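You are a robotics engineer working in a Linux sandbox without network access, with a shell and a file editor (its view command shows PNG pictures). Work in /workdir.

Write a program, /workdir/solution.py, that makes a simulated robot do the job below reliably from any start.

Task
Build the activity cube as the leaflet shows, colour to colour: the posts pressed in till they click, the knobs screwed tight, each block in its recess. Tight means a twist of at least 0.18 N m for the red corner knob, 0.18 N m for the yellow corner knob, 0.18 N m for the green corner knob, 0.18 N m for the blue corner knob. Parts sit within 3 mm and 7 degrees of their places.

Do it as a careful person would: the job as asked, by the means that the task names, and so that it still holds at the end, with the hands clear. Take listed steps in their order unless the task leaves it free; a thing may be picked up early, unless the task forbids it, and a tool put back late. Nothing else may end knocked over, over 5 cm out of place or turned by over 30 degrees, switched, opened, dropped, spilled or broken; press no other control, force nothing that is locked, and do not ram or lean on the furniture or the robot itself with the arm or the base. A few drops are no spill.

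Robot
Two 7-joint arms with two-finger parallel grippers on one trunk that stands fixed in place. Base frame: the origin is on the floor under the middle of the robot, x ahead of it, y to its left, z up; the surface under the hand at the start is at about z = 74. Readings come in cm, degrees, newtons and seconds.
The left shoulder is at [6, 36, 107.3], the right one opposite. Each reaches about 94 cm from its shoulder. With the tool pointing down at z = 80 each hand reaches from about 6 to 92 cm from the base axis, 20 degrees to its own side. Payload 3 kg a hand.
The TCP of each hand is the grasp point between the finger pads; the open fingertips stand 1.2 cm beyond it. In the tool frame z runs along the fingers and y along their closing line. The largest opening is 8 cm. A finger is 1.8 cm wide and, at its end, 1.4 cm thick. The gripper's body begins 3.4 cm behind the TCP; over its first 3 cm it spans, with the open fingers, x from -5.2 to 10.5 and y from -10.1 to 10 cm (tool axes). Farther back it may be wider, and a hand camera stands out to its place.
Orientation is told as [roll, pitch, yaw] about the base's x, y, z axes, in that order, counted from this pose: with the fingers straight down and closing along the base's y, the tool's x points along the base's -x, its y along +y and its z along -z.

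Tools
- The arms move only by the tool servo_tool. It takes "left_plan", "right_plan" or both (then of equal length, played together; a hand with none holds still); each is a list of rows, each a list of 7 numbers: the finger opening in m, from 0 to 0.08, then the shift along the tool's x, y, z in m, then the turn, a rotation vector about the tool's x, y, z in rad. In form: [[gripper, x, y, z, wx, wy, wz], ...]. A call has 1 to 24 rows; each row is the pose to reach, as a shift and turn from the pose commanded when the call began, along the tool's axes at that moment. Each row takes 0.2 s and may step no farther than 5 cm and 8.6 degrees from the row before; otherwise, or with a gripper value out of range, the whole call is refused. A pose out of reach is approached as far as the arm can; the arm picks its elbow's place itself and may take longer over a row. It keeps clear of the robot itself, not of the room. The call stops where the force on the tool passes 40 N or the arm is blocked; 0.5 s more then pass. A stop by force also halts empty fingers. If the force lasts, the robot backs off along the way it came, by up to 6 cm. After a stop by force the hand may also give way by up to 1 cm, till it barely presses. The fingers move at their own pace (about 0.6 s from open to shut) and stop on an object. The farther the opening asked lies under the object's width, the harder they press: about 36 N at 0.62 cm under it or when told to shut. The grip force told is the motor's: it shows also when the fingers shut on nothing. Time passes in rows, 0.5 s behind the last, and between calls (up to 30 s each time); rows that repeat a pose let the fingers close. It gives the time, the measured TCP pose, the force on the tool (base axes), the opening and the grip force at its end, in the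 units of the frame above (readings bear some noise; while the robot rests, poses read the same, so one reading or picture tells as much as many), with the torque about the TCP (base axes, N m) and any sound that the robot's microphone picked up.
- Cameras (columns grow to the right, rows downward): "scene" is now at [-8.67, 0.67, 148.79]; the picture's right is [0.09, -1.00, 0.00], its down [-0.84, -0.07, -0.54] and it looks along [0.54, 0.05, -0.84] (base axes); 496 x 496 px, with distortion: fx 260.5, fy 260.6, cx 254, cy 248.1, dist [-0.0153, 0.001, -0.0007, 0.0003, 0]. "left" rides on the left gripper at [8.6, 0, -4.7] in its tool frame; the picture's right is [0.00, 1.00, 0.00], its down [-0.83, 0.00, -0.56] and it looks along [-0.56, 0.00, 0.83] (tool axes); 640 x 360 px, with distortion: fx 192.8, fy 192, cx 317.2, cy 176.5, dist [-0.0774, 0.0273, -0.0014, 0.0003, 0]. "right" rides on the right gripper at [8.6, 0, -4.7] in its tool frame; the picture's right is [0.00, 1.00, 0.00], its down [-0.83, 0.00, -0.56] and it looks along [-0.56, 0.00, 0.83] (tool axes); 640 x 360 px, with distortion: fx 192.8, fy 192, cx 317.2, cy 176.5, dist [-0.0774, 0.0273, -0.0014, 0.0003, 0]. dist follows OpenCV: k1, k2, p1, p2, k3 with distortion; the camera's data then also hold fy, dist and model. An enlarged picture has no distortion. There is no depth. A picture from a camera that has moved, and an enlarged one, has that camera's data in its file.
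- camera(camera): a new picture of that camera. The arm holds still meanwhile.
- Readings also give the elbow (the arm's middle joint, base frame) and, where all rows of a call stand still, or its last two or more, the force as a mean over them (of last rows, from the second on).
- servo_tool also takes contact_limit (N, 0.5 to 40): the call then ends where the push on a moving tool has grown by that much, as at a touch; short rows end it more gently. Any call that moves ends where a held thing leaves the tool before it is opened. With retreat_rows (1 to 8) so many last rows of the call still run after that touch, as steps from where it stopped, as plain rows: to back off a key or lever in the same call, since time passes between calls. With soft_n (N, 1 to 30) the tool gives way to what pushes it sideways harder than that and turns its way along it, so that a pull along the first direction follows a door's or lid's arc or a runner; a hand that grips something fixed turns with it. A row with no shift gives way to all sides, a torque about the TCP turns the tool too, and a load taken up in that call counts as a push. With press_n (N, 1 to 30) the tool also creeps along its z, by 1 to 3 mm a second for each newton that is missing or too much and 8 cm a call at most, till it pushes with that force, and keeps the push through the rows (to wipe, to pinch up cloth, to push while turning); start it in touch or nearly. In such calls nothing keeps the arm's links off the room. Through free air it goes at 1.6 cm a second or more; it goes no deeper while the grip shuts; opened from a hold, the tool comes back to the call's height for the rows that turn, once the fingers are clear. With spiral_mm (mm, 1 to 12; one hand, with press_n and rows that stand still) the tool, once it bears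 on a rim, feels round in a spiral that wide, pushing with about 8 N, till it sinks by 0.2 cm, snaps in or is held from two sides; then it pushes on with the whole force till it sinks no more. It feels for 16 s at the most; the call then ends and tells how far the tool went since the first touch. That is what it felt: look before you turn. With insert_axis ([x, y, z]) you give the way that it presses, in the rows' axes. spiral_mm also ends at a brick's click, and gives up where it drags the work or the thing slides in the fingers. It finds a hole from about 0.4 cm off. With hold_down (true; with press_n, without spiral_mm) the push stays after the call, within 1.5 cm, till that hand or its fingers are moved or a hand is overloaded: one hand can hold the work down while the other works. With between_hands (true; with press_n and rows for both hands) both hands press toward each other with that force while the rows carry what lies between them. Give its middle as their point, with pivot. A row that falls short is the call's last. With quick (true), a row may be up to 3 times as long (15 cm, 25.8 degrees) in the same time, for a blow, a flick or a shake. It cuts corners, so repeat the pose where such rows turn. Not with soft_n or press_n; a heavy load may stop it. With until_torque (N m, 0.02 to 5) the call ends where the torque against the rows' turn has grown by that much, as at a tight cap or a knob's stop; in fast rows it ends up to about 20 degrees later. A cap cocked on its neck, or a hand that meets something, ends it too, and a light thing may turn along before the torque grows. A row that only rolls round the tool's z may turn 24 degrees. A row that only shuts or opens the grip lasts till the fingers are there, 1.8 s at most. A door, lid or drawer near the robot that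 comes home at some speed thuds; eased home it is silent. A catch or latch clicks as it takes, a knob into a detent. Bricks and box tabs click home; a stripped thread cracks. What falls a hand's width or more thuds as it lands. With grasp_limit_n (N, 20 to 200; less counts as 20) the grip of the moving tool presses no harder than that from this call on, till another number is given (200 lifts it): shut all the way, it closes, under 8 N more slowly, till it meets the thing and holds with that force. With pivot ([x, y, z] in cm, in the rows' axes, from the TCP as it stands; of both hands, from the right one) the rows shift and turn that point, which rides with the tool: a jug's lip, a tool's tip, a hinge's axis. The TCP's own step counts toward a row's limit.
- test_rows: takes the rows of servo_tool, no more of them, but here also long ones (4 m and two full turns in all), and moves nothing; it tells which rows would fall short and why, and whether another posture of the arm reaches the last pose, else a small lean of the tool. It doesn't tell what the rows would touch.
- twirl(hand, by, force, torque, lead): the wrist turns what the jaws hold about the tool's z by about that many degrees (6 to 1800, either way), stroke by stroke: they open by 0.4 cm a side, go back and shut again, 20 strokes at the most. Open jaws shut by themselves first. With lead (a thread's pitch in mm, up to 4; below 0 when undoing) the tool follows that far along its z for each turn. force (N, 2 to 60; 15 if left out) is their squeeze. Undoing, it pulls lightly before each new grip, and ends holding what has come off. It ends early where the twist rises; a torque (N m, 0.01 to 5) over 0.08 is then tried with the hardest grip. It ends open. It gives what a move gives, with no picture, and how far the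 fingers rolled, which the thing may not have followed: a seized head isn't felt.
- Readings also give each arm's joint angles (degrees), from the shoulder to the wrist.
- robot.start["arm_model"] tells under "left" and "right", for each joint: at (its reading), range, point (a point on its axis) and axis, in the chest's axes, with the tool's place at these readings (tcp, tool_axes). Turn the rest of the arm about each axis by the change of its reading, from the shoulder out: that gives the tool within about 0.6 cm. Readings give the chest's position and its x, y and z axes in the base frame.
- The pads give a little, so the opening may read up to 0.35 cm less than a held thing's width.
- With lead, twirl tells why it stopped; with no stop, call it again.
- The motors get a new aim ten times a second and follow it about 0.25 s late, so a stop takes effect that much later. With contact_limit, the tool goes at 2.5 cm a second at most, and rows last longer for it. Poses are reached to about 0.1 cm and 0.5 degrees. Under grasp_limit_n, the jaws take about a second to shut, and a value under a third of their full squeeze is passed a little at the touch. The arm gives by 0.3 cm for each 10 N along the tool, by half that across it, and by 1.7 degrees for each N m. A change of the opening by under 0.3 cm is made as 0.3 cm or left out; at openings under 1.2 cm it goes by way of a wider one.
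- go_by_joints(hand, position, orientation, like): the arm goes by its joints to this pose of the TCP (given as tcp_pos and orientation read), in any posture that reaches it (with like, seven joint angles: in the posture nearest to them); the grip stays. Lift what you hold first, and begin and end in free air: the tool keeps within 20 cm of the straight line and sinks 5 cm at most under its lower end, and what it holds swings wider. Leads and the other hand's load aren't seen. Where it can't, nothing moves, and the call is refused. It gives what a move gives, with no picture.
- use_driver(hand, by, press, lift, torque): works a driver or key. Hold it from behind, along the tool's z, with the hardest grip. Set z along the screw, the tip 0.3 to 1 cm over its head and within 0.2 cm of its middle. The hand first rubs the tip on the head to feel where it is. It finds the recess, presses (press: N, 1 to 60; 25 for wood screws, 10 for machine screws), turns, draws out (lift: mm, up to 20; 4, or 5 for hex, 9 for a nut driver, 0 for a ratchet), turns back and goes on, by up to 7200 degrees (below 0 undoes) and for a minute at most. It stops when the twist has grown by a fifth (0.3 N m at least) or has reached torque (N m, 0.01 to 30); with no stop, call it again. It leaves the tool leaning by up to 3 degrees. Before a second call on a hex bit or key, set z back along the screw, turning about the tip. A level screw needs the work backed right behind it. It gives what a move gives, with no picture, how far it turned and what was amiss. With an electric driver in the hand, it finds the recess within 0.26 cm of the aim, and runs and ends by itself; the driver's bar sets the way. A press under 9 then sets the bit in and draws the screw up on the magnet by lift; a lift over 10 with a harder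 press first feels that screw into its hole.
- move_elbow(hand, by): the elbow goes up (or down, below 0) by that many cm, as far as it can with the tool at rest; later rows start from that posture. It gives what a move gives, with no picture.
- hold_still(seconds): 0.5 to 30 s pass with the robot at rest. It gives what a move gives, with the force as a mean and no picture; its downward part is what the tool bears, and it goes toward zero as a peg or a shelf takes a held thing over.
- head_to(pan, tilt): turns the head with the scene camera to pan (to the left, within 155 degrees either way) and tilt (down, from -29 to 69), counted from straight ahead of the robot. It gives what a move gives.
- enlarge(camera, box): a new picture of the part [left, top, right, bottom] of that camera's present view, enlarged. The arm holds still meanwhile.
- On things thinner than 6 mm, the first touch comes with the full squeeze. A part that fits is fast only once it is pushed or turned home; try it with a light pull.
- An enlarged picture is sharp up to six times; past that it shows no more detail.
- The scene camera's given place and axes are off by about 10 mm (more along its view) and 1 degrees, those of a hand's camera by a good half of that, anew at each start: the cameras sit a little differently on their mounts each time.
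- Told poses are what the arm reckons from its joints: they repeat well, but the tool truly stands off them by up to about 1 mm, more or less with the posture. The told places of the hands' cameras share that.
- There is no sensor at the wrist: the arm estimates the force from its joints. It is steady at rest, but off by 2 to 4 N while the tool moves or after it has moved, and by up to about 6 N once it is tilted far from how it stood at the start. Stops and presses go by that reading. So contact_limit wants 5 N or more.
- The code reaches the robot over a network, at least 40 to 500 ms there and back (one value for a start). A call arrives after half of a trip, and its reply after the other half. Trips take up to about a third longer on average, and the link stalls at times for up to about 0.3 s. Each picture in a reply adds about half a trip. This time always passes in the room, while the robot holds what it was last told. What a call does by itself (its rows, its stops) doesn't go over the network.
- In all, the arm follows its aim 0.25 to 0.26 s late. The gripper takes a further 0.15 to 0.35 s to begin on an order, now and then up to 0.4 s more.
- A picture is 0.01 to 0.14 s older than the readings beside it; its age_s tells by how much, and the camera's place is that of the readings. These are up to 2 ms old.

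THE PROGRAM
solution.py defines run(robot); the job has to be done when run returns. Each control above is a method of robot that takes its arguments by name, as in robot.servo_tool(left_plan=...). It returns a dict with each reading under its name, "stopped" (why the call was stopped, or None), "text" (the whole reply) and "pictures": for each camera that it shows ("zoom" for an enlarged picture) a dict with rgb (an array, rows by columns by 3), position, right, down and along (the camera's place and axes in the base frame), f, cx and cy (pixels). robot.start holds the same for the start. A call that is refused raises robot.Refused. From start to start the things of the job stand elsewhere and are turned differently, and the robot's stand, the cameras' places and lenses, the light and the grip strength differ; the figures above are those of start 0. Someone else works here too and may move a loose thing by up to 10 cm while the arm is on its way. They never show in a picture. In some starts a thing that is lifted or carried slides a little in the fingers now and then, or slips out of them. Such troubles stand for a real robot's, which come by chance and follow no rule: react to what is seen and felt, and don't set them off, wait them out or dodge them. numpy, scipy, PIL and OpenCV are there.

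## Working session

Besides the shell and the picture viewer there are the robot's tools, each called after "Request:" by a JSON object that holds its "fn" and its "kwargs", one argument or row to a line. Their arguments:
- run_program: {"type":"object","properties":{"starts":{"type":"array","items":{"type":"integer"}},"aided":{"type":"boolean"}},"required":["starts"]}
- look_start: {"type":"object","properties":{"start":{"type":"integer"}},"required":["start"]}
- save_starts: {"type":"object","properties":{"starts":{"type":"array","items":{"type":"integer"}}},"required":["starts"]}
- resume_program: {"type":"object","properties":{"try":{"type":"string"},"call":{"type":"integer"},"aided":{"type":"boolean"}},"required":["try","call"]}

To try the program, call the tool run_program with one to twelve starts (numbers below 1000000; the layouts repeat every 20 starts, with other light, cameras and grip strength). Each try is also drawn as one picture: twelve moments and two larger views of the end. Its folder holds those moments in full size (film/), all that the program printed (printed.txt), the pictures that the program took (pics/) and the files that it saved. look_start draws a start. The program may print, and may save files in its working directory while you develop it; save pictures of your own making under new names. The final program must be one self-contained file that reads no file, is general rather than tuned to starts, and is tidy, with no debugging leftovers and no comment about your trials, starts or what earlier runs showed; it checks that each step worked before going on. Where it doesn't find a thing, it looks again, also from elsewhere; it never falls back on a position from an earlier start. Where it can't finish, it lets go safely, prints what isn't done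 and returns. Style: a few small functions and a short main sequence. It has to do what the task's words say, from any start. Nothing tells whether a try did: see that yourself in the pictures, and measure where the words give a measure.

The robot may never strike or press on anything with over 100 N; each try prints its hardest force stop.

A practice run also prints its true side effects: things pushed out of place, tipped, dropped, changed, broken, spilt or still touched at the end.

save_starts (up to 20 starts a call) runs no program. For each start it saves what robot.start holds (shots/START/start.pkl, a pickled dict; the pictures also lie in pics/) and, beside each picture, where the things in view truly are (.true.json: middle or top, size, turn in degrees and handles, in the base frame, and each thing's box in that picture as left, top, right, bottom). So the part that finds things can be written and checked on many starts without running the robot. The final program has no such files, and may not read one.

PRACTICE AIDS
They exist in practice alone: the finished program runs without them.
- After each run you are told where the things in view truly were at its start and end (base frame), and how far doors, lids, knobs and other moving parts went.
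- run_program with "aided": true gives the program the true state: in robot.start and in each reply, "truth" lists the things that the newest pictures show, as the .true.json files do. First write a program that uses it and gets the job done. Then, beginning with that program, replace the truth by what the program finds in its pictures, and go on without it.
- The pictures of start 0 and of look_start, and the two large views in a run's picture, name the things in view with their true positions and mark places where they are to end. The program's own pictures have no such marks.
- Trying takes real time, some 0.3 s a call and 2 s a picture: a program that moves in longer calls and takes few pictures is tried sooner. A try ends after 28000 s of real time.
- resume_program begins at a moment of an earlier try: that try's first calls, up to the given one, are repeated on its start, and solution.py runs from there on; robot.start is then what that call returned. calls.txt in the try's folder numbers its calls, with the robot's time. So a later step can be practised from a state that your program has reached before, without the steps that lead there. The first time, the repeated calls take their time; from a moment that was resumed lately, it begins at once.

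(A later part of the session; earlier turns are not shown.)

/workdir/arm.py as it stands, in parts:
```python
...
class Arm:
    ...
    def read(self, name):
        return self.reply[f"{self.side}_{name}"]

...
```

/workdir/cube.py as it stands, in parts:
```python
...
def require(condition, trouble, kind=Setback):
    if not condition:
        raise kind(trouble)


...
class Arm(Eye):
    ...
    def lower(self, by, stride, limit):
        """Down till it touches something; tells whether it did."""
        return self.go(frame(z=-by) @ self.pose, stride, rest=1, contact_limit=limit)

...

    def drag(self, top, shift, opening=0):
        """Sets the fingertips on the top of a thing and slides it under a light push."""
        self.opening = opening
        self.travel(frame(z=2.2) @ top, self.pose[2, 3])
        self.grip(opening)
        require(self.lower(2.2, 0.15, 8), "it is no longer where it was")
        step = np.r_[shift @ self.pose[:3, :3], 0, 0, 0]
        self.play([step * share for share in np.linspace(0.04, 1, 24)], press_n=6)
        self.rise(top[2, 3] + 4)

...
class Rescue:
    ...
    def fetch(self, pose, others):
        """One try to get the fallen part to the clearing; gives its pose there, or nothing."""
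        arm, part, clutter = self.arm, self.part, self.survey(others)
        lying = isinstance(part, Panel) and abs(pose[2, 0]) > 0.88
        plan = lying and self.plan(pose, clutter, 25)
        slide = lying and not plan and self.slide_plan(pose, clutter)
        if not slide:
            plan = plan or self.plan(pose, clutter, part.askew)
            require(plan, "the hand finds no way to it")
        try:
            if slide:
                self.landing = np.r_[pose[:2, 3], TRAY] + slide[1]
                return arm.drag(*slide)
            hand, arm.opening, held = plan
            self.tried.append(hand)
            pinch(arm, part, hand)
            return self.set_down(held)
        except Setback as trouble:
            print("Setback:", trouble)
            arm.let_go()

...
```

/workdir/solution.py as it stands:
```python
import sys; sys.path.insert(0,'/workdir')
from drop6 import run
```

View /workdir/my/a.png

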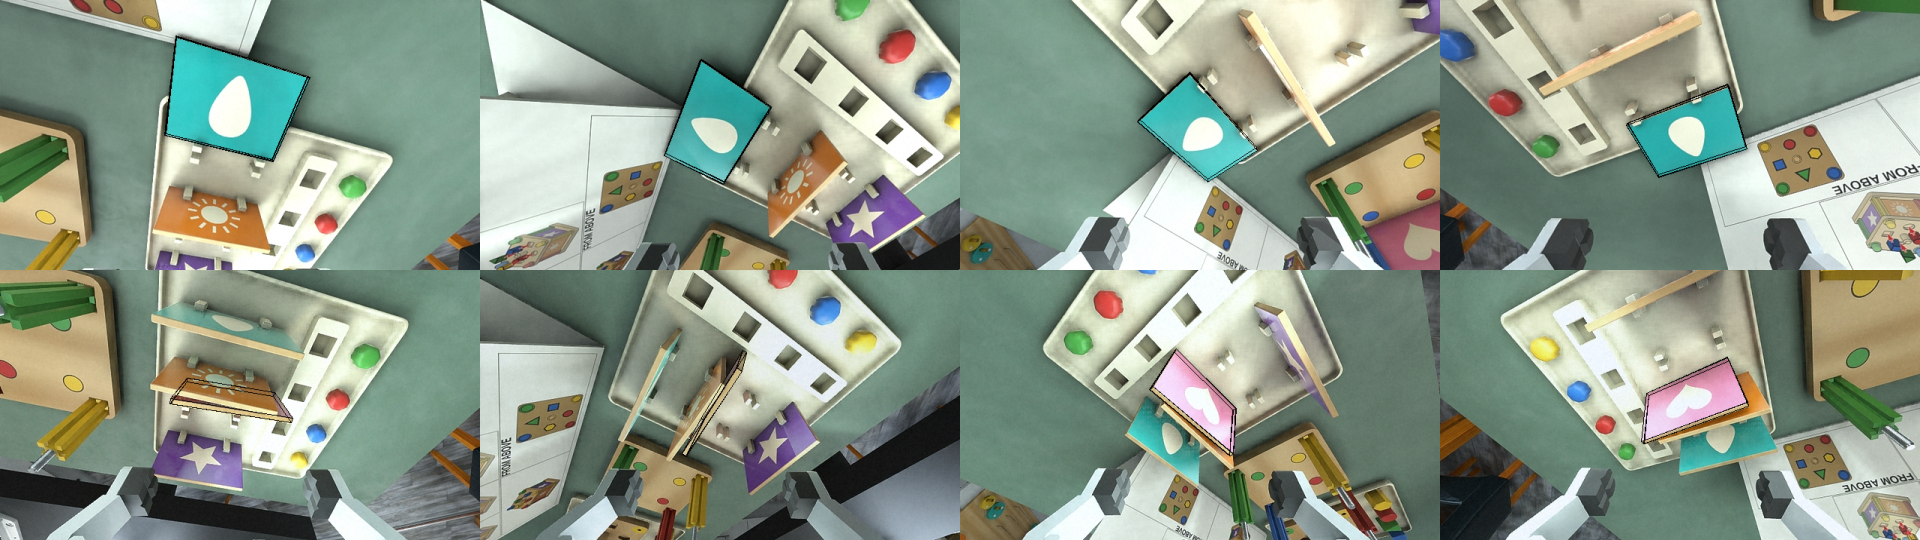

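```bash
cd /workdir; python - <<'E'
s=open('cube.py').read()
def rep(a,b):
    global s
    assert s.count(a)==1,(s.count(a),a)
    s=s.replace(a,b)
rep('''    def drag(self, top, shift, opening=0):
        """Sets the fingertips on the top of a thing and slides it under a light push."""''','''    def drag(self, top, shift, opening=0, give=0):
        """Sets the fingertips on the top of a thing, which may tip by `give`, and slides it under a light push."""''')
rep("require(self.lower(2.2, 0.15, 8), \"it is no longer where it was\")","require(self.lower(2.2 + give, 0.15, 8), \"it is no longer where it was\")")
rep("return arm.drag(*slide)","return arm.drag(*slide, give=1.5)")
open('cube.py','w').write(s)
E
awk 'length>120' cube.py; python my/unused.py cube.py; diff my/cube_v8c.py cube.py | head -230
```

```text
unused def run
unused arg trim change
unused arg trim bumped
unused arg footing views
unused arg footing landing
unused arg fasten arm
unused arg fasten there
unused arg footing landing
unused arg footing views
unused arg added_to model
unused arg footing landing
unused attr stand 738
unused attr stand 739
13c13
< from scipy.optimize import least_squares
---
> from scipy.optimize import least_squares, linprog
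26c26,30
< def require(condition, trouble):
---
> class Stall(Setback):
>     """The arm did not get to where it was sent."""
> 
> 
> def require(condition, trouble, kind=Setback):
28c32
<         raise Setback(trouble)
---
>         raise kind(trouble)
101a106,110
> def shape_of(poses):
>     """The shape of several parts together, each at its pose."""
>     return [body for part, pose in poses.items() for body in moved(part.shape, pose)]
> 
> 
359c368
<     """The outlines of the patches of this colour that are no body of the known shape."""
---
>     """The outlines of the patches of this colour that are no known body of a like colour."""
362c371
<         if tone == colour:
---
>         if tone not in (None, "wood") and abs(wrap(COLOURS[tone][0] - COLOURS[colour][0])) < 35:
397a407,414
> def table_edge(view, spot):
>     """Where the table ends along the x axis of a bare spot on it: there its colour first changes."""
>     grid = carry(spot, box(np.arange(0, 20, 0.1), range(-12, 13), (0,))).reshape(-1, 25, 3)
>     tones = np.log(np.median(sample(view.rgb, view.project(grid)[0]), axis=1) + 10)
>     tones -= 0.8 * tones.mean(1, keepdims=True)
>     return grid[(norm(tones - tones[0], axis=1) > 0.15).argmax(), 12]
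> 
> 
499a517,526
>     def hinge(self, pose):
>         """The level axis across the way from the shoulder to the pose."""
>         x, y, _ = pose[:3, 3] - SHOULDER * (1, self.sign, 1)
>         return np.array([-y, x, 0]) / np.hypot(x, y)
> 
>     def too_near(self, pose):
>         """Whether the arm would have to fold more tightly than it can."""
>         wrist = pose[:3, 3] - WRIST_BACK * pose[:3, 2] + WRIST_IN * np.cross(self.hinge(pose), pose[:3, 2])
>         return norm(wrist - SHOULDER * (1, self.sign, 1)) < FOLDED
> 
501,503c528
<         """The pose, leaned outward about the TCP where the arm could not fold tightly enough for it."""
<         offset = pose[:3, 3] - SHOULDER * (1, self.sign, 1)
<         hinge = np.array([-offset[1], offset[0], 0]) / norm(offset[:2])
---
>         """The pose, leaned outward about the TCP as far as it is too near."""
505,507c530,531
<             turn = Rotation.from_rotvec(lean * hinge, degrees=True)
<             along = turn.apply(pose[:3, 2])
<             if norm(offset - WRIST_BACK * along + WRIST_IN * np.cross(hinge, along)) > FOLDED:
---
>             turned = nudge([*pose[:3, 3], *lean * self.hinge(pose)]) @ frame(*-pose[:3, 3]) @ pose
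>             if not self.too_near(turned):
509c533
<         return nudge([*pose[:3, 3], *lean * hinge]) @ frame(*-pose[:3, 3]) @ pose
---
>         return turned
518c542
<             require(not stopped or "contact_limit" in options, "the arm was stopped on its way: " + stopped)
---
>             require(not stopped or "contact_limit" in options, "the arm was stopped on its way: " + stopped, Stall)
521c545
<         require(stopped or norm(target[:3, 3] - self.pose[:3, 3]) < 3, "the place is out of reach")
---
>         require(stopped or norm(target[:3, 3] - self.pose[:3, 3]) < 3, "the place is out of reach", Stall)
582,584c606,615
<     def drag(self, top, shift):
<         """Sets the shut fingertips on the top of a thing and slides it under a light push; `shift` is in tool axes."""
<         self.opening = 0
---
>     def let_go(self):
>         """Opens the fingers, after setting down what they still hold."""
>         if self.holding:
>             with suppress(Setback):
>                 self.lower(self.pose[2, 3] - TABLE, 0.3, 8)
>         self.grip(min(8.0, self.width + 1.4))
> 
>     def drag(self, top, shift, opening=0, give=0):
>         """Sets the fingertips on the top of a thing, which may tip by `give`, and slides it under a light push."""
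>         self.opening = opening
586,588c617,620
<         self.grip(0)
<         require(self.lower(2, 0.15, 5), "it is no longer where it was")
<         self.play([np.r_[shift, 0, 0, 0] * share for share in np.linspace(0.1, 1, 12)], press_n=4)
---
>         self.grip(opening)
>         require(self.lower(2.2 + give, 0.15, 8), "it is no longer where it was")
>         step = np.r_[shift @ self.pose[:3, :3], 0, 0, 0]
>         self.play([step * share for share in np.linspace(0.04, 1, 24)], press_n=6)
663d694
<     berth = []                  # the bodies that may stand round the place where it waits
740c771
<     askew, spots, tips = 72, box((-4.7, -3.3, -1.6, 0, 1.6, 3.3, 4.7), (0,), (0.5, 1.9, 3.3, 4.7, 6.1)), (0, -90, 90)
---
>     askew, spots, tips = 53, box((-4.7, -3.3, -1.6, 0, 1.6, 3.3, 4.7), (0,), (0.5, 1.9, 3.3, 4.7, 6.1)), (0, -90, 90)
742,743d772
<     berth = [box((6.2 * slot - 1.2, 6.2 * slot + 1.2), (2.6 * side, 4 * side), (0, 2.6))
<              for slot in range(-3, 4) for side in (-1, 1)] + [box((-23, 23), (-19, 19), (0, 0.7))]
821a851,854
> # The tray of the panels, from the middle of the posts' holder: its floor, its rim, that holder, the panels' pegs.
> RACK = ([box((-13.9, 13.9), ys, (0, z)) for ys, z in (((-8.2, 18.5), 0), ((-8.2, -7.8), 1), ((18.1, 18.5), 1))]
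>         + [box((13.5 * s, 13.9 * s), (-8.2, 18.5), (0, 1)) for s in (-1, 1)] + [box((-12.2, 12.2), (-2, 2), (0, 1.6))]
>         + [box((x - .9, x + .9), (y - .5, y + .5), (0, 2.6)) for x in (-9.3, -3.1, 3.1, 9.3) for y in (7.1, 13.9)])
838a872,884
>         self.sources = {}                               # where each part stood when it was first taken
> 
>     def built_before(self, part):
>         return moved(BASE + shape_of({done: done.seat for done in PARTS[:PARTS.index(part)]}), self.cube)
> 
>     def rack(self):
>         """The bodies of the panels' tray, placed by where the posts stood in it; none till all were taken."""
>         posts = np.array([pose[:2, 3] for part, pose in self.sources.items() if isinstance(part, Post)])
>         if len(posts) < 4:
>             return []
>         along = posts[posts[:, 0].argmax()] - posts[posts[:, 0].argmin()]
>         yaw = np.degrees(np.arctan2(along[1], along[0])) + 180 * (posts[0, 1] > self.home[1])
>         return [carry(frame(*posts.mean(0), TRAY, yaw), body) for body in RACK]
985c1031
<     others = neighbours(part, [arm.look(part.shape, pose, 6)], pose[:3, 3])
---
>     others = shape_of(neighbours(part, [arm.look(part.shape, pose, 6)], pose[:3, 3]))
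990c1036
<     shift, top = np.array([0, -2.5 * np.sign(in_the_way.mean()), 0]), np.vstack(bodies(part.shape, pose))[:, 2].max()
---
>     shift, top = -2.5 * np.sign(in_the_way.mean()) * hand[:3, 1], np.vstack(bodies(part.shape, pose))[:, 2].max()
992c1038
<     return frame(*hand[:3, :3] @ shift) @ pose
---
>     return frame(*shift) @ pose
1061a1108
>         arm.grip(part.width + 1.4)
1063,1065c1110
<         if arm.holding:
<             arm.lower(arm.pose[2, 3] - TABLE, 0.3, 8)
<     arm.grip(part.width + 1.4)
---
>         arm.let_go()
1095a1141,1144
> def cost_of(option):
>     return option[0]
> 
> 
1108,1109c1157,1158
<     """The shape of the later parts that the views show waiting near the spot."""
<     shape = []
---
>     """The poses of the later parts that the views show waiting near the spot."""
>     poses = {}
1111a1161
>         faint = 0.04 if other.loose else 0.01
1113c1163
<         found = [seek(view, other.waiting, rough, 2, 5, LEANING) for rough, score, view in roughs if score > 0.04]
---
>         found = [seek(view, other.waiting, rough, 2, 5, LEANING) for rough, score, view in roughs if score > faint]
1116,1117c1166,1167
<             shape += moved(other.shape, pose)
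<     return shape
---
>             poses[other] = pose
>     return poses
1132c1182,1183
<     hidden = bodies(known, frame())
---
>     hidden, lying = bodies(known, frame()), frame(*landing[:2], TABLE + part.width / 2, pitch=90)
>     roughs += [next(search(view, part.shape, lying, 14, 90))[0] for view in views]
1139,1140c1190
<     """The pose of a part that has fallen, and the shape of what stands round it."""
<     built = moved(sum((moved(done.shape, done.seat) for done in PARTS[:PARTS.index(part)]), BASE), bench.cube)
---
>     """The pose of a part that has fallen, and those of the parts that wait round it."""
1144,1145c1194,1195
<         known = built + neighbours(part, views, spot)
<         pose, share = pose_among(part, views, known, landing)
---
>         others = neighbours(part, views, spot)
>         pose, share = pose_among(part, views, bench.built_before(part) + shape_of(others), landing)
1150c1200
<     return pose, known
---
>     return pose, others
1154c1204
<     """The heights of what stands on the table: these bodies, and the leaflet behind the cube's first place."""
---
>     """The heights of the table between its sides, of these bodies on it, and of the leaflet behind the cube's home."""
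1156,1159c1206,1215
<     def __init__(self, known, home):
<         leaflet = [box((14.5 + k, 35 - k), (-25, 21), (0, 3 * k + 3)) + (*home, TABLE) for k in range(10)]
<         heights = np.full((800, 800), TABLE, np.float32)
<         for body in sorted(leaflet + known, key=lambda body: body[:, 2].max()):
---
>     def __init__(self, known, home, sides=(-100, 100)):
>         known = known + [box((-50, 150), sides, (TABLE,))]
>         leaflet = [box((15.5 + k, 36 - k), (-21, 21), (0, 2.8 * k + 2.8)) + (*home, TABLE) for k in range(10)]
>         self.ground, heights = self.raised(known), self.raised(known + leaflet)
>         self.near = cv2.dilate(heights, np.ones((3, 3)))
>         self.wide = cv2.dilate(np.maximum(heights, np.float32(RIM) * (heights > 0)), np.ones((7, 7)))
> 
>     def raised(self, known):
>         heights = np.zeros((800, 800), np.float32)
>         for body in sorted(known, key=lambda body: body[:, 2].max()):
1161c1217
<         self.near, self.wide = cv2.dilate(heights, np.ones((3, 3))), cv2.dilate(heights, np.ones((7, 7))).clip(RIM)
---
>         return heights
1165c1221
<         return np.int32(4 * (points[:, :2] + (50, 100))).clip(0, 799)
---
>         return np.int32(4 * (points[..., :2] + (50, 100))).clip(0, 799)
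1167,1171c1223,1224
<     def room(self, hand, opening):
<         """How high the gripper's body stands over all that, up to 2 cm; below 0 if something is in its way."""
<         def over(heights, points):
<             points = carry(hand, points)
<             return (points[:, 2] - heights[tuple(self.cells(points).T[::-1])]).min()
---
>     def index(self, points):
>         return tuple(self.cells(points).T[::-1])
1173c1226,1235
<         return min(2, over(self.wide, WRIST)) if over(self.near, JAWS * (1, opening / 2 + 1.4, 1)) > 0.2 else -1
---
```

```bash
cd /workdir && cp cube.py my/cube_v9h.py && cp cube.py solution.py && wc solution.py && python -c "import solution; print('ok')"
```

```text
 1529  9621 74852 solution.py
ok
```

```bash
cd /workdir && sed -n 1,420p cube.py
```

```text
"""Builds the activity cube: posts, panels, lid, knobs and blocks, in the leaflet's order.

Every part is a few coloured convex bodies. It is found roughly by the head camera, then exactly by laying its
outline on the pictures of the hand that takes it. Lengths are in cm, angles in degrees, poses are 4 x 4.
"""
from contextlib import suppress
from itertools import product

import cv2
import numpy as np
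from numpy.linalg import inv, norm
from scipy.ndimage import gaussian_filter1d
from scipy.optimize import least_squares, linprog
from scipy.spatial import ConvexHull
from scipy.spatial.transform import Rotation


class Setback(Exception):
    """A step did not work; it may be tried again."""


class Slip(Setback):
    """The held part has left the fingers."""


class Stall(Setback):
    """The arm did not get to where it was sent."""


def require(condition, trouble, kind=Setback):
    if not condition:
        raise kind(trouble)


# ---------------------------------------------------------------- poses

def frame(x=0.0, y=0.0, z=0.0, yaw=0.0, pitch=0.0, roll=0.0):
    pose = np.eye(4)
    pose[:3, :3] = Rotation.from_euler("xyz", [roll, pitch, yaw], degrees=True).as_matrix()
    pose[:3, 3] = x, y, z
    return pose


def tool(*place, **named):
    """A tool pose; without turns the fingers point down and close along y."""
    return frame(*place, **named) @ np.diag([-1.0, 1.0, -1.0, 1.0])


def nudge(step):
    """The pose of a shift and a rotation vector."""
    pose = frame(*step[:3])
    pose[:3, :3] = Rotation.from_rotvec(step[3:6], degrees=True).as_matrix()
    return pose


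def step_of(pose):
    return np.r_[pose[:3, 3], Rotation.from_matrix(pose[:3, :3]).as_rotvec(degrees=True)]


def carry(pose, points):
    return np.asarray(points, float) @ pose[:3, :3].T + pose[:3, 3]


def yaw_of(pose):
    return np.degrees(np.arctan2(-pose[0, 1], pose[1, 1]))


def wrap(angle, period=360.0):
    return (angle + period / 2) % period - period / 2


# ---------------------------------------------------------------- shapes: lists of (colour, convex body)

TABLE, TRAY, RIM = 74.0, 74.4, 75.2
CORNERS = {"blue": (1, 1), "green": (1, -1), "yellow": (-1, -1), "red": (-1, 1)}
WOOD = np.array([1.165, 1, 0.815])      # its red, green and blue in a light in which the trays are grey
# For each colour: its hue, how far the hue may stray, and the saturations at which it begins and is full.
COLOURS = {"red": (0, 15, .1, 1), "orange": (25, 11, .35, .9), "wood": (31, 12, 0, .75), "yellow": (47, 10, .15, 1),
           "green": (122, 24, 0, .9), "teal": (186, 17, .1, 1), "blue": (222, 15, .15, 1), "purple": (261, 18, .1, .9),
           "pink": (328, 22, 0, .8)}


def ring(sides, radius, z, turn=0.0, at=(0.0, 0.0)):
    angle = np.radians(turn + np.arange(sides) * 360 / sides)
    return np.c_[at[0] + radius * np.cos(angle), at[1] + radius * np.sin(angle), np.full(sides, z)]


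def prism(sides, levels, turn=0.0):
    return np.vstack([ring(sides, radius, z, turn) for z, radius in levels])


def box(xs, ys, zs):
    return np.array([[x, y, z] for x in xs for y in ys for z in zs], float)


def plate(height, spacing, radius):
    """The base or the lid: a wooden slab with a coloured disc near each corner."""
    slab = np.vstack([ring(16, 1.2, z, at=7.6 * np.array(s)) for s in CORNERS.values() for z in (0, height)])
    return [(c, ring(32, radius, height, at=spacing * np.array(s))) for c, s in CORNERS.items()] + [("wood", slab)]


def moved(shape, pose):
    return [(colour, carry(pose, body)) for colour, body in shape]


def shape_of(poses):
    """The shape of several parts together, each at its pose."""
    return [body for part, pose in poses.items() for body in moved(part.shape, pose)]


def bodies(shape, pose):
    return [carry(pose, body) for _, body in shape]


def flat(body):
    return np.linalg.matrix_rank(body - body[0], 1e-6) < 3


def blocked(eye, points, body):
    """Which points lie in or behind the convex body, seen from the eye."""
    if flat(body):
        return np.zeros(len(points), bool)
    planes = ConvexHull(body).equations
    start = planes[:, :3] @ eye + planes[:, 3] + 0.03
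    rate = (points - eye) @ planes[:, :3].T
    cut = -start / np.where(np.abs(rate) < 1e-9, 1e-9, rate)
    return np.where(rate < 0, cut, 0).max(1) < np.where(rate >= 0, cut, 1).min(1).clip(None, 1)


# ---------------------------------------------------------------- seeing

def camera_pose(picture):
    pose = frame(*picture["position"])
    axes = np.array([picture["right"], picture["down"], picture["along"]]).T
    pose[:3, :3] = Rotation.from_matrix(axes).as_matrix()
    return pose


class View:
    """An enlarged picture, with its camera's pose corrected by `fix` and its colours by `gain`."""

    def __init__(self, picture, fix, gain=1):
        self.rgb = np.float32(picture["rgb"] * gain)
        self.glare = np.clip((np.float32(picture["rgb"].max(2)) - 235) / 20, 0, 1)
        self.told = camera_pose(picture)
        self.pose = self.told @ fix
        self.f, self.centre = picture["f"], np.array([picture["cx"], picture["cy"]]) - 0.5
        self.hsv = cv2.cvtColor(cv2.GaussianBlur(self.rgb, (0, 0), 0.8) / 255, cv2.COLOR_RGB2HSV)
        self.tints = {}

    def project(self, points, pose=None):
        local = carry(inv(self.pose if pose is None else pose), points)
        depth = np.maximum(local[..., 2], 0.5)
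        return self.centre + self.f * local[..., :2] / depth[..., None], depth

    def ground(self, pixels, z):
        rays = np.c_[(pixels - self.centre) / self.f, np.ones(len(pixels))] @ self.pose[:3, :3].T
        return self.pose[:3, 3] + rays * ((z - self.pose[2, 3]) / np.minimum(rays[:, 2:], -1e-3))

    def tint(self, colour):
        """How much each pixel is of this colour, 0 to 1."""
        if colour not in self.tints:
            (hue, saturation, value), (middle, spread, pale, full) = self.hsv.transpose(2, 0, 1), COLOURS[colour]
            if colour == "wood":
                saturation = np.minimum(saturation, 2.1 - 3 * saturation)
            near = np.exp(-0.5 * (wrap(hue - middle) / (spread + 8 * self.glare)) ** 4)
            strong = ((saturation - pale) / (full - pale)).clip(0)
            self.tints[colour] = np.float32(near * strong * (8 * value).clip(0, 1))
        return self.tints[colour]

    def shows(self, pixels, margin=2):
        return np.all((pixels > margin) & (pixels < np.array(self.rgb.shape[1::-1]) - 1 - margin), axis=-1)


def sample(image, pixels):
    pixels = pixels.astype(np.float32)
    return cv2.remap(image, pixels[..., 0], pixels[..., 1], cv2.INTER_LINEAR, borderMode=cv2.BORDER_REPLICATE)


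def hull_of(view, points):
    pixels = view.project(points)[0]
    return pixels, cv2.convexHull(pixels.astype(np.float32), returnPoints=False)[:, 0]


def covered(polygon, pixels):
    edges = np.roll(polygon, -1, 0) - polygon
    to = pixels[:, None] - polygon
    return np.all(edges[:, 0] * to[..., 1] - edges[:, 1] * to[..., 0] > 0, axis=1)


def facing(view, shape, pose):
    """The shape without the flat faces that are seen edge-on or hidden by its own colourless bodies."""
    eye = carry(inv(pose), view.pose[:3, 3])

    def shown(face):
        middle = face.mean(0)
        steep = abs(np.linalg.svd(face - middle)[2][2] @ (eye - middle)) > 0.12 * norm(eye - middle)
        return steep and not any(blocked(eye, middle[None], body)[0] for colour, body in shape if colour is None)

    return [(colour, body) for colour, body in shape if not flat(body) or shown(body)]


def outline(view, shape, pose, hidden):
    """For each body: its colour, points on its visible outline, their outward directions, pixels and weights."""
    shape = facing(view, shape, pose)
    placed = bodies(shape, pose)
    hulls = [hull_of(view, body) for body in placed]
    for k, (colour, body) in enumerate(shape):
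        if colour is None:
            continue
        pixels, order = hulls[k]
        points, normals, weights = [], [], []
        for a, b in zip(order, np.roll(order, -1)):
            edge = pixels[b] - pixels[a]
            length = norm(edge) + 1e-9
            count = int(np.clip(length / 4, 1, 60))
            points.append(body[a] + (np.arange(count)[:, None] + 0.5) / count * (body[b] - body[a]))
            normals.append(np.tile([edge[1] / length, -edge[0] / length], (count, 1)))
            weights += [min(1, 4 / count)] * count
        points, normals, weights = np.vstack(points), np.vstack(normals), np.array(weights)
        at, depth = view.project(carry(pose, points))
        keep = view.shows(at, 5) & (depth > 2)
        for other, (corners, around) in enumerate(hulls):
            if other != k and shape[other][0] == colour:
                keep &= ~covered(corners[around], at + 3 * normals) & ~covered(corners[around], at + 0.4 * normals)
        for other in [b for b, (tone, _) in zip(placed, shape) if tone != colour] + list(hidden):
            if keep.any():
                keep[keep] = ~blocked(view.pose[:3, 3], carry(pose, points[keep]), other)
        if keep.any():
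            yield colour, points[keep], normals[keep], at[keep], weights[keep]


def trace(view, shape, pose, reach, hidden=()):
    """Where the picture shows the outline, within `reach` cm: rows of model point, normal, pixel, found, weight."""
    marks = [np.zeros((0, 9))]
    for colour, points, normals, at, weights in outline(view, shape, pose, hidden):
        span = int(np.clip(reach * view.f / view.project(carry(pose, points))[1].mean(), 3, 80))
        steps = np.arange(-span - 4, span + 5)
        tint = sample(view.tint(colour), at[:, None] + steps[:, None] * normals[:, None])
        drop = -gaussian_filter1d(tint, 1.0, axis=1, order=1)[:, 4:-4]
        best = (drop * np.exp(-0.5 * (steps[4:-4] / span) ** 2)).argmax(1)
        rows = np.arange(len(best))
        inner, outer = tint[rows, best + 1], tint[rows, best + 7]
        found = (inner - outer > 0.12) & (outer < 0.65 * inner)
        at = at + (best - span)[:, None] * normals
        for _ in range(3):
            strip = sample(view.rgb, at[:, None] + np.arange(-3, 4.1, 0.5)[:, None] * normals[:, None])
            inside, outside = strip[:, :2].mean(1), strip[:, -3:].mean(1) + 1
            own = inside - outside * ((inside * outside).sum(1) / (outside ** 2).sum(1))[:, None]
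            share = np.einsum("nkc,nc->nk", strip[:, 1:12], own) / ((own ** 2).sum(1)[:, None] + 1)
            at = at + (0.5 * np.clip(share, 0, 1).sum(1) - 2.75)[:, None] * normals
        marks.append(np.c_[points, normals, at, found, weights])
    return np.vstack(marks)


def misfit(view, marks, pose, camera=None):
    """How far each mark lies off the model's outline, in cm."""
    pixels, depth = view.project(carry(pose, marks[:, :3]), camera)
    return ((pixels - marks[:, 5:7]) * marks[:, 3:5]).sum(1) * depth / view.f


def adjust(errors, weights, slack, scale):
    """Robust least squares; `slack` is how far each unknown may be expected to go, 0 for not at all."""
    slack = np.asarray(slack, float)
    free = slack > 0

    def spread(x):
        full = np.zeros(len(slack))
        full[free] = x * slack[free]
        return full

    def cost(x):
        e = errors(spread(x)) / scale
        return np.r_[np.sign(e) * np.sqrt(np.log1p(e * e) * weights * min(1, 60 / weights.sum())), x]

    return spread(least_squares(cost, np.zeros(free.sum()), max_nfev=30).x)


STANDING, LEANING, TOPPLED = (1, 1, 0, 0, 0, 20), (1, 1, 0, 0, 3, 20), (1, 1, 1, 10, 10, 10)


def fit(view, shape, guess, slack=STANDING, hidden=(), reach=0.6):
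    """The pose that lays the shape's outline on the view, or on a list of them, and the share of it that agrees."""
    pose, views = guess, view if isinstance(view, list) else [view]

    def errors(step):
        return np.concatenate([misfit(v, marks, guess @ nudge(step)) for v, marks in zip(views, good)]) + step[6]

    for span in (reach, reach / 2, 0.15, 0.1):
        traced = [trace(v, shape, pose, span, hidden) for v in views]
        good = [marks[marks[:, 7] > 0] for marks in traced]
        weights = np.vstack(good)[:, 8]
        if len(weights) < 12:
            return guess, 0.0
        step = adjust(errors, weights, (*slack, 0.02), span / 4)
        pose = guess @ nudge(step)
    close = 0.03 + views[0].project(pose[:3, 3])[1] / views[0].f
    return pose, float(weights[np.abs(errors(step)) < close].sum() / np.vstack(traced)[:, 8].sum())


def search(view, shape, guess, radius, turn):
    """Rough poses within `radius` and `turn` of the guess, with their scores, by correlation in a top view."""
    points = np.vstack(bodies([b for b in shape if b[0]], guess))
    colours = {colour for colour, _ in shape} - {None, "wood"}
    extent = norm(points[:, :2] - guess[:2, 3], axis=1).max()
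    cell, z = (0.2 if extent * radius < 50 else 0.4), points[:, 2].mean()
    count = int(turn / min(15, 50 / extent))
    poses = [frame(*guess[:3, 3], yaw) @ frame(*-guess[:3, 3]) @ guess
             for yaw in np.linspace(-turn, turn, 2 * count + 1)]
    shadows = [[(colour, view.ground(view.project(carry(pose, body))[0], z)[:, :2] - guess[:2, 3])
                for colour, body in facing(view, shape, pose) if colour in colours] for pose in poses]
    half = int(min(25, max([1] + [np.abs(corners).max() for shadow in shadows for _, corners in shadow])) / cell) + 6
    span = int(radius / cell)
    line = np.arange(-half - span, half + span + 1) * cell
    grid = np.stack([*np.meshgrid(line + guess[0, 3], line + guess[1, 3]), np.full((len(line),) * 2, z)], -1)
    pixels = view.project(grid)[0]
    tops = {c: np.float32(np.minimum(sample(view.tint(c), pixels), 0.6) * view.shows(pixels)) for c in colours}
    scores, areas = np.zeros((len(poses), 2 * span + 1, 2 * span + 1), np.float32), np.ones(len(poses))
    for k, shadow in enumerate(shadows):
        for colour in dict(shadow):
            mask = np.zeros((2 * half + 1,) * 2, np.uint8)
            for tone, corners in shadow:
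                if tone == colour:
                    cv2.fillConvexPoly(mask, cv2.convexHull(np.int32((corners / cell + half) * 8)), 1, shift=3)
            rim = cv2.dilate(mask, np.ones((3, 3)), iterations=round(0.8 / cell)) - mask
            template = np.float32(mask / max(1, mask.sum()) - rim / max(1, rim.sum()))
            scores[k] += cv2.matchTemplate(tops[colour], template, cv2.TM_CCORR) / len(tops)
            areas[k] += mask.sum()
    scores *= (areas / areas.max())[:, None, None] ** 0.75
    best = scores.max(0)
    for _ in range(3):
        row, column = np.unravel_index(best.argmax(), best.shape)
        shift = frame((column - span) * cell, (row - span) * cell)
        yield shift @ poses[scores[:, row, column].argmax()], best[row, column]
        cv2.circle(best, (int(column), int(row)), int(2 / cell), -1.0, -1)


def seek(view, shape, guess, radius, turn, slack=STANDING, hidden=()):
    """Search, then fit: the pose and the share of its outline that agrees."""
    best = guess, 0.0
    for rough, _ in search(view, shape, guess, radius, turn):
        for yaw, reach in ((0, 0.6), (0, 1.4), (-0.6 * turn, 0.6), (0.6 * turn, 0.6)):
            if best[1] < 0.8:
                best = max(best, fit(view, shape, rough @ frame(yaw=yaw), slack, hidden, reach), key=lambda f: f[1])
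    return best


def likeliest(cameras, shape, period, z, possible):
    """The best pose of the shape anywhere on the table, from one camera for each half of it; or None."""
    found = []
    for camera, side in zip(cameras, (1, -1)):
        view = camera.look([(None, box((26, 84), (0, 52 * side), (TABLE, TABLE + 10)))], frame(), 4)
        for x, y, _ in box((41, 69), (13 * side, 39 * side), (0,)):
            found += [(score, pose, camera) for pose, score in search(view, shape, frame(x, y, z), 15, period / 2)
                      if score > 0.04 and possible(view, pose)]
    best = 0.0, None
    for score, rough, camera in sorted(found, key=lambda f: -f[0])[:6]:
        if score > best[0]:
            view = camera.look(shape, rough, 4)
            rough, score = next(search(view, shape, rough, 2, min(15, period / 2)))
            pose, share = fit(view, shape, rough)
            if score > 0.06 and possible(view, pose) and score * share > best[0]:
                best = score * share, pose
    return best[1]


def patches(view, colour, known):
    """The outlines of the patches of this colour that are no known body of a like colour."""
    mask = np.uint8(view.tint(colour) > 0.22)
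    for tone, body in known:
        if tone not in (None, "wood") and abs(wrap(COLOURS[tone][0] - COLOURS[colour][0])) < 35:
            pixels, order = hull_of(view, (body[:, None] + box(*[(-0.3, 0.3)] * 3)).reshape(-1, 3))
            cv2.fillConvexPoly(mask, np.int32(pixels[order]), 0)
    mask = cv2.morphologyEx(mask, cv2.MORPH_OPEN, np.ones((5, 5)))
    return [points[:, 0] for points in cv2.findContours(mask, cv2.RETR_EXTERNAL, cv2.CHAIN_APPROX_NONE)[0]]


def tumbled(sightings, points, spot):
    """Rough poses, turned any way, in which these points cover the patch of each view; the best first."""
    around, middle = ring(16, 1, 0)[:, :2].T, frame(*points.mean(0))
    extents = [(view, (patch @ around).max(0)) for view, patch in sightings]
    points = carry(inv(middle), points)

    def errors(step):
        placed = carry(nudge(step), points)
        over = np.concatenate([((v.project(placed)[0] @ around).max(0) - seen) * 20 / v.f for v, seen in extents])
        return np.r_[np.where(over > 0, 0.3 * np.tanh(over), over), min(0, placed[:, 2].min() - TABLE)]

    tries = [least_squares(errors, [*spot, *turn], x_scale=[1] * 3 + [20] * 3, loss="soft_l1", f_scale=0.2, max_nfev=30)
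             for turn in Rotation.random(32, 0).as_rotvec(degrees=True)]
    distinct = {round(found.cost, 2): found.x for found in tries}
    return [nudge(distinct[cost]) @ inv(middle) for cost in sorted(distinct)]


def bare_spot(view, near):
    """The place close to this one where the view shows the most plain table all round."""
    line = np.arange(-18, 18.1, 0.25)
    grid = np.stack([*np.meshgrid(line + near[0], line + near[1]), np.full((len(line),) * 2, TABLE)], -1)
    pixels, away = view.project(grid)[0], norm(grid[..., :2] - near[:2], axis=2)
    top = np.log(cv2.GaussianBlur(sample(view.rgb, pixels), (0, 0), 1.5) + 10)
    top -= 0.8 * top.mean(2, keepdims=True)
    plain = view.shows(pixels) & (norm(top - np.median(top[away < 7], axis=0), axis=2) < 0.1)
    room = cv2.distanceTransform(np.pad(np.uint8(plain), 1), cv2.DIST_L2, 5)[1:-1, 1:-1] / 4
    return grid.reshape(-1, 3)[(np.minimum(room, 9) - 0.2 * away).argmax()]


def table_edge(view, spot):
    """Where the table ends along the x axis of a bare spot on it: there its colour first changes."""
    grid = carry(spot, box(np.arange(0, 20, 0.1), range(-12, 13), (0,))).reshape(-1, 25, 3)
    tones = np.log(np.median(sample(view.rgb, view.project(grid)[0]), axis=1) + 10)
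    tones -= 0.8 * tones.mean(1, keepdims=True)
    return grid[(norm(tones - tones[0], axis=1) > 0.15).argmax(), 12]


def lift_between(sightings):
    """How much higher than assumed a thing stands, from its poses in two views."""
    (first, one), (second, other) = [(pose[:3, 3], pose[:3, 3] + (0, 0, 1.2) - view.pose[:3, 3])
                                     for view, pose in sightings]
    parallax = one[:2] / one[2] - other[:2] / other[2]
    return parallax @ (second - first)[:2] / (parallax @ parallax)
```

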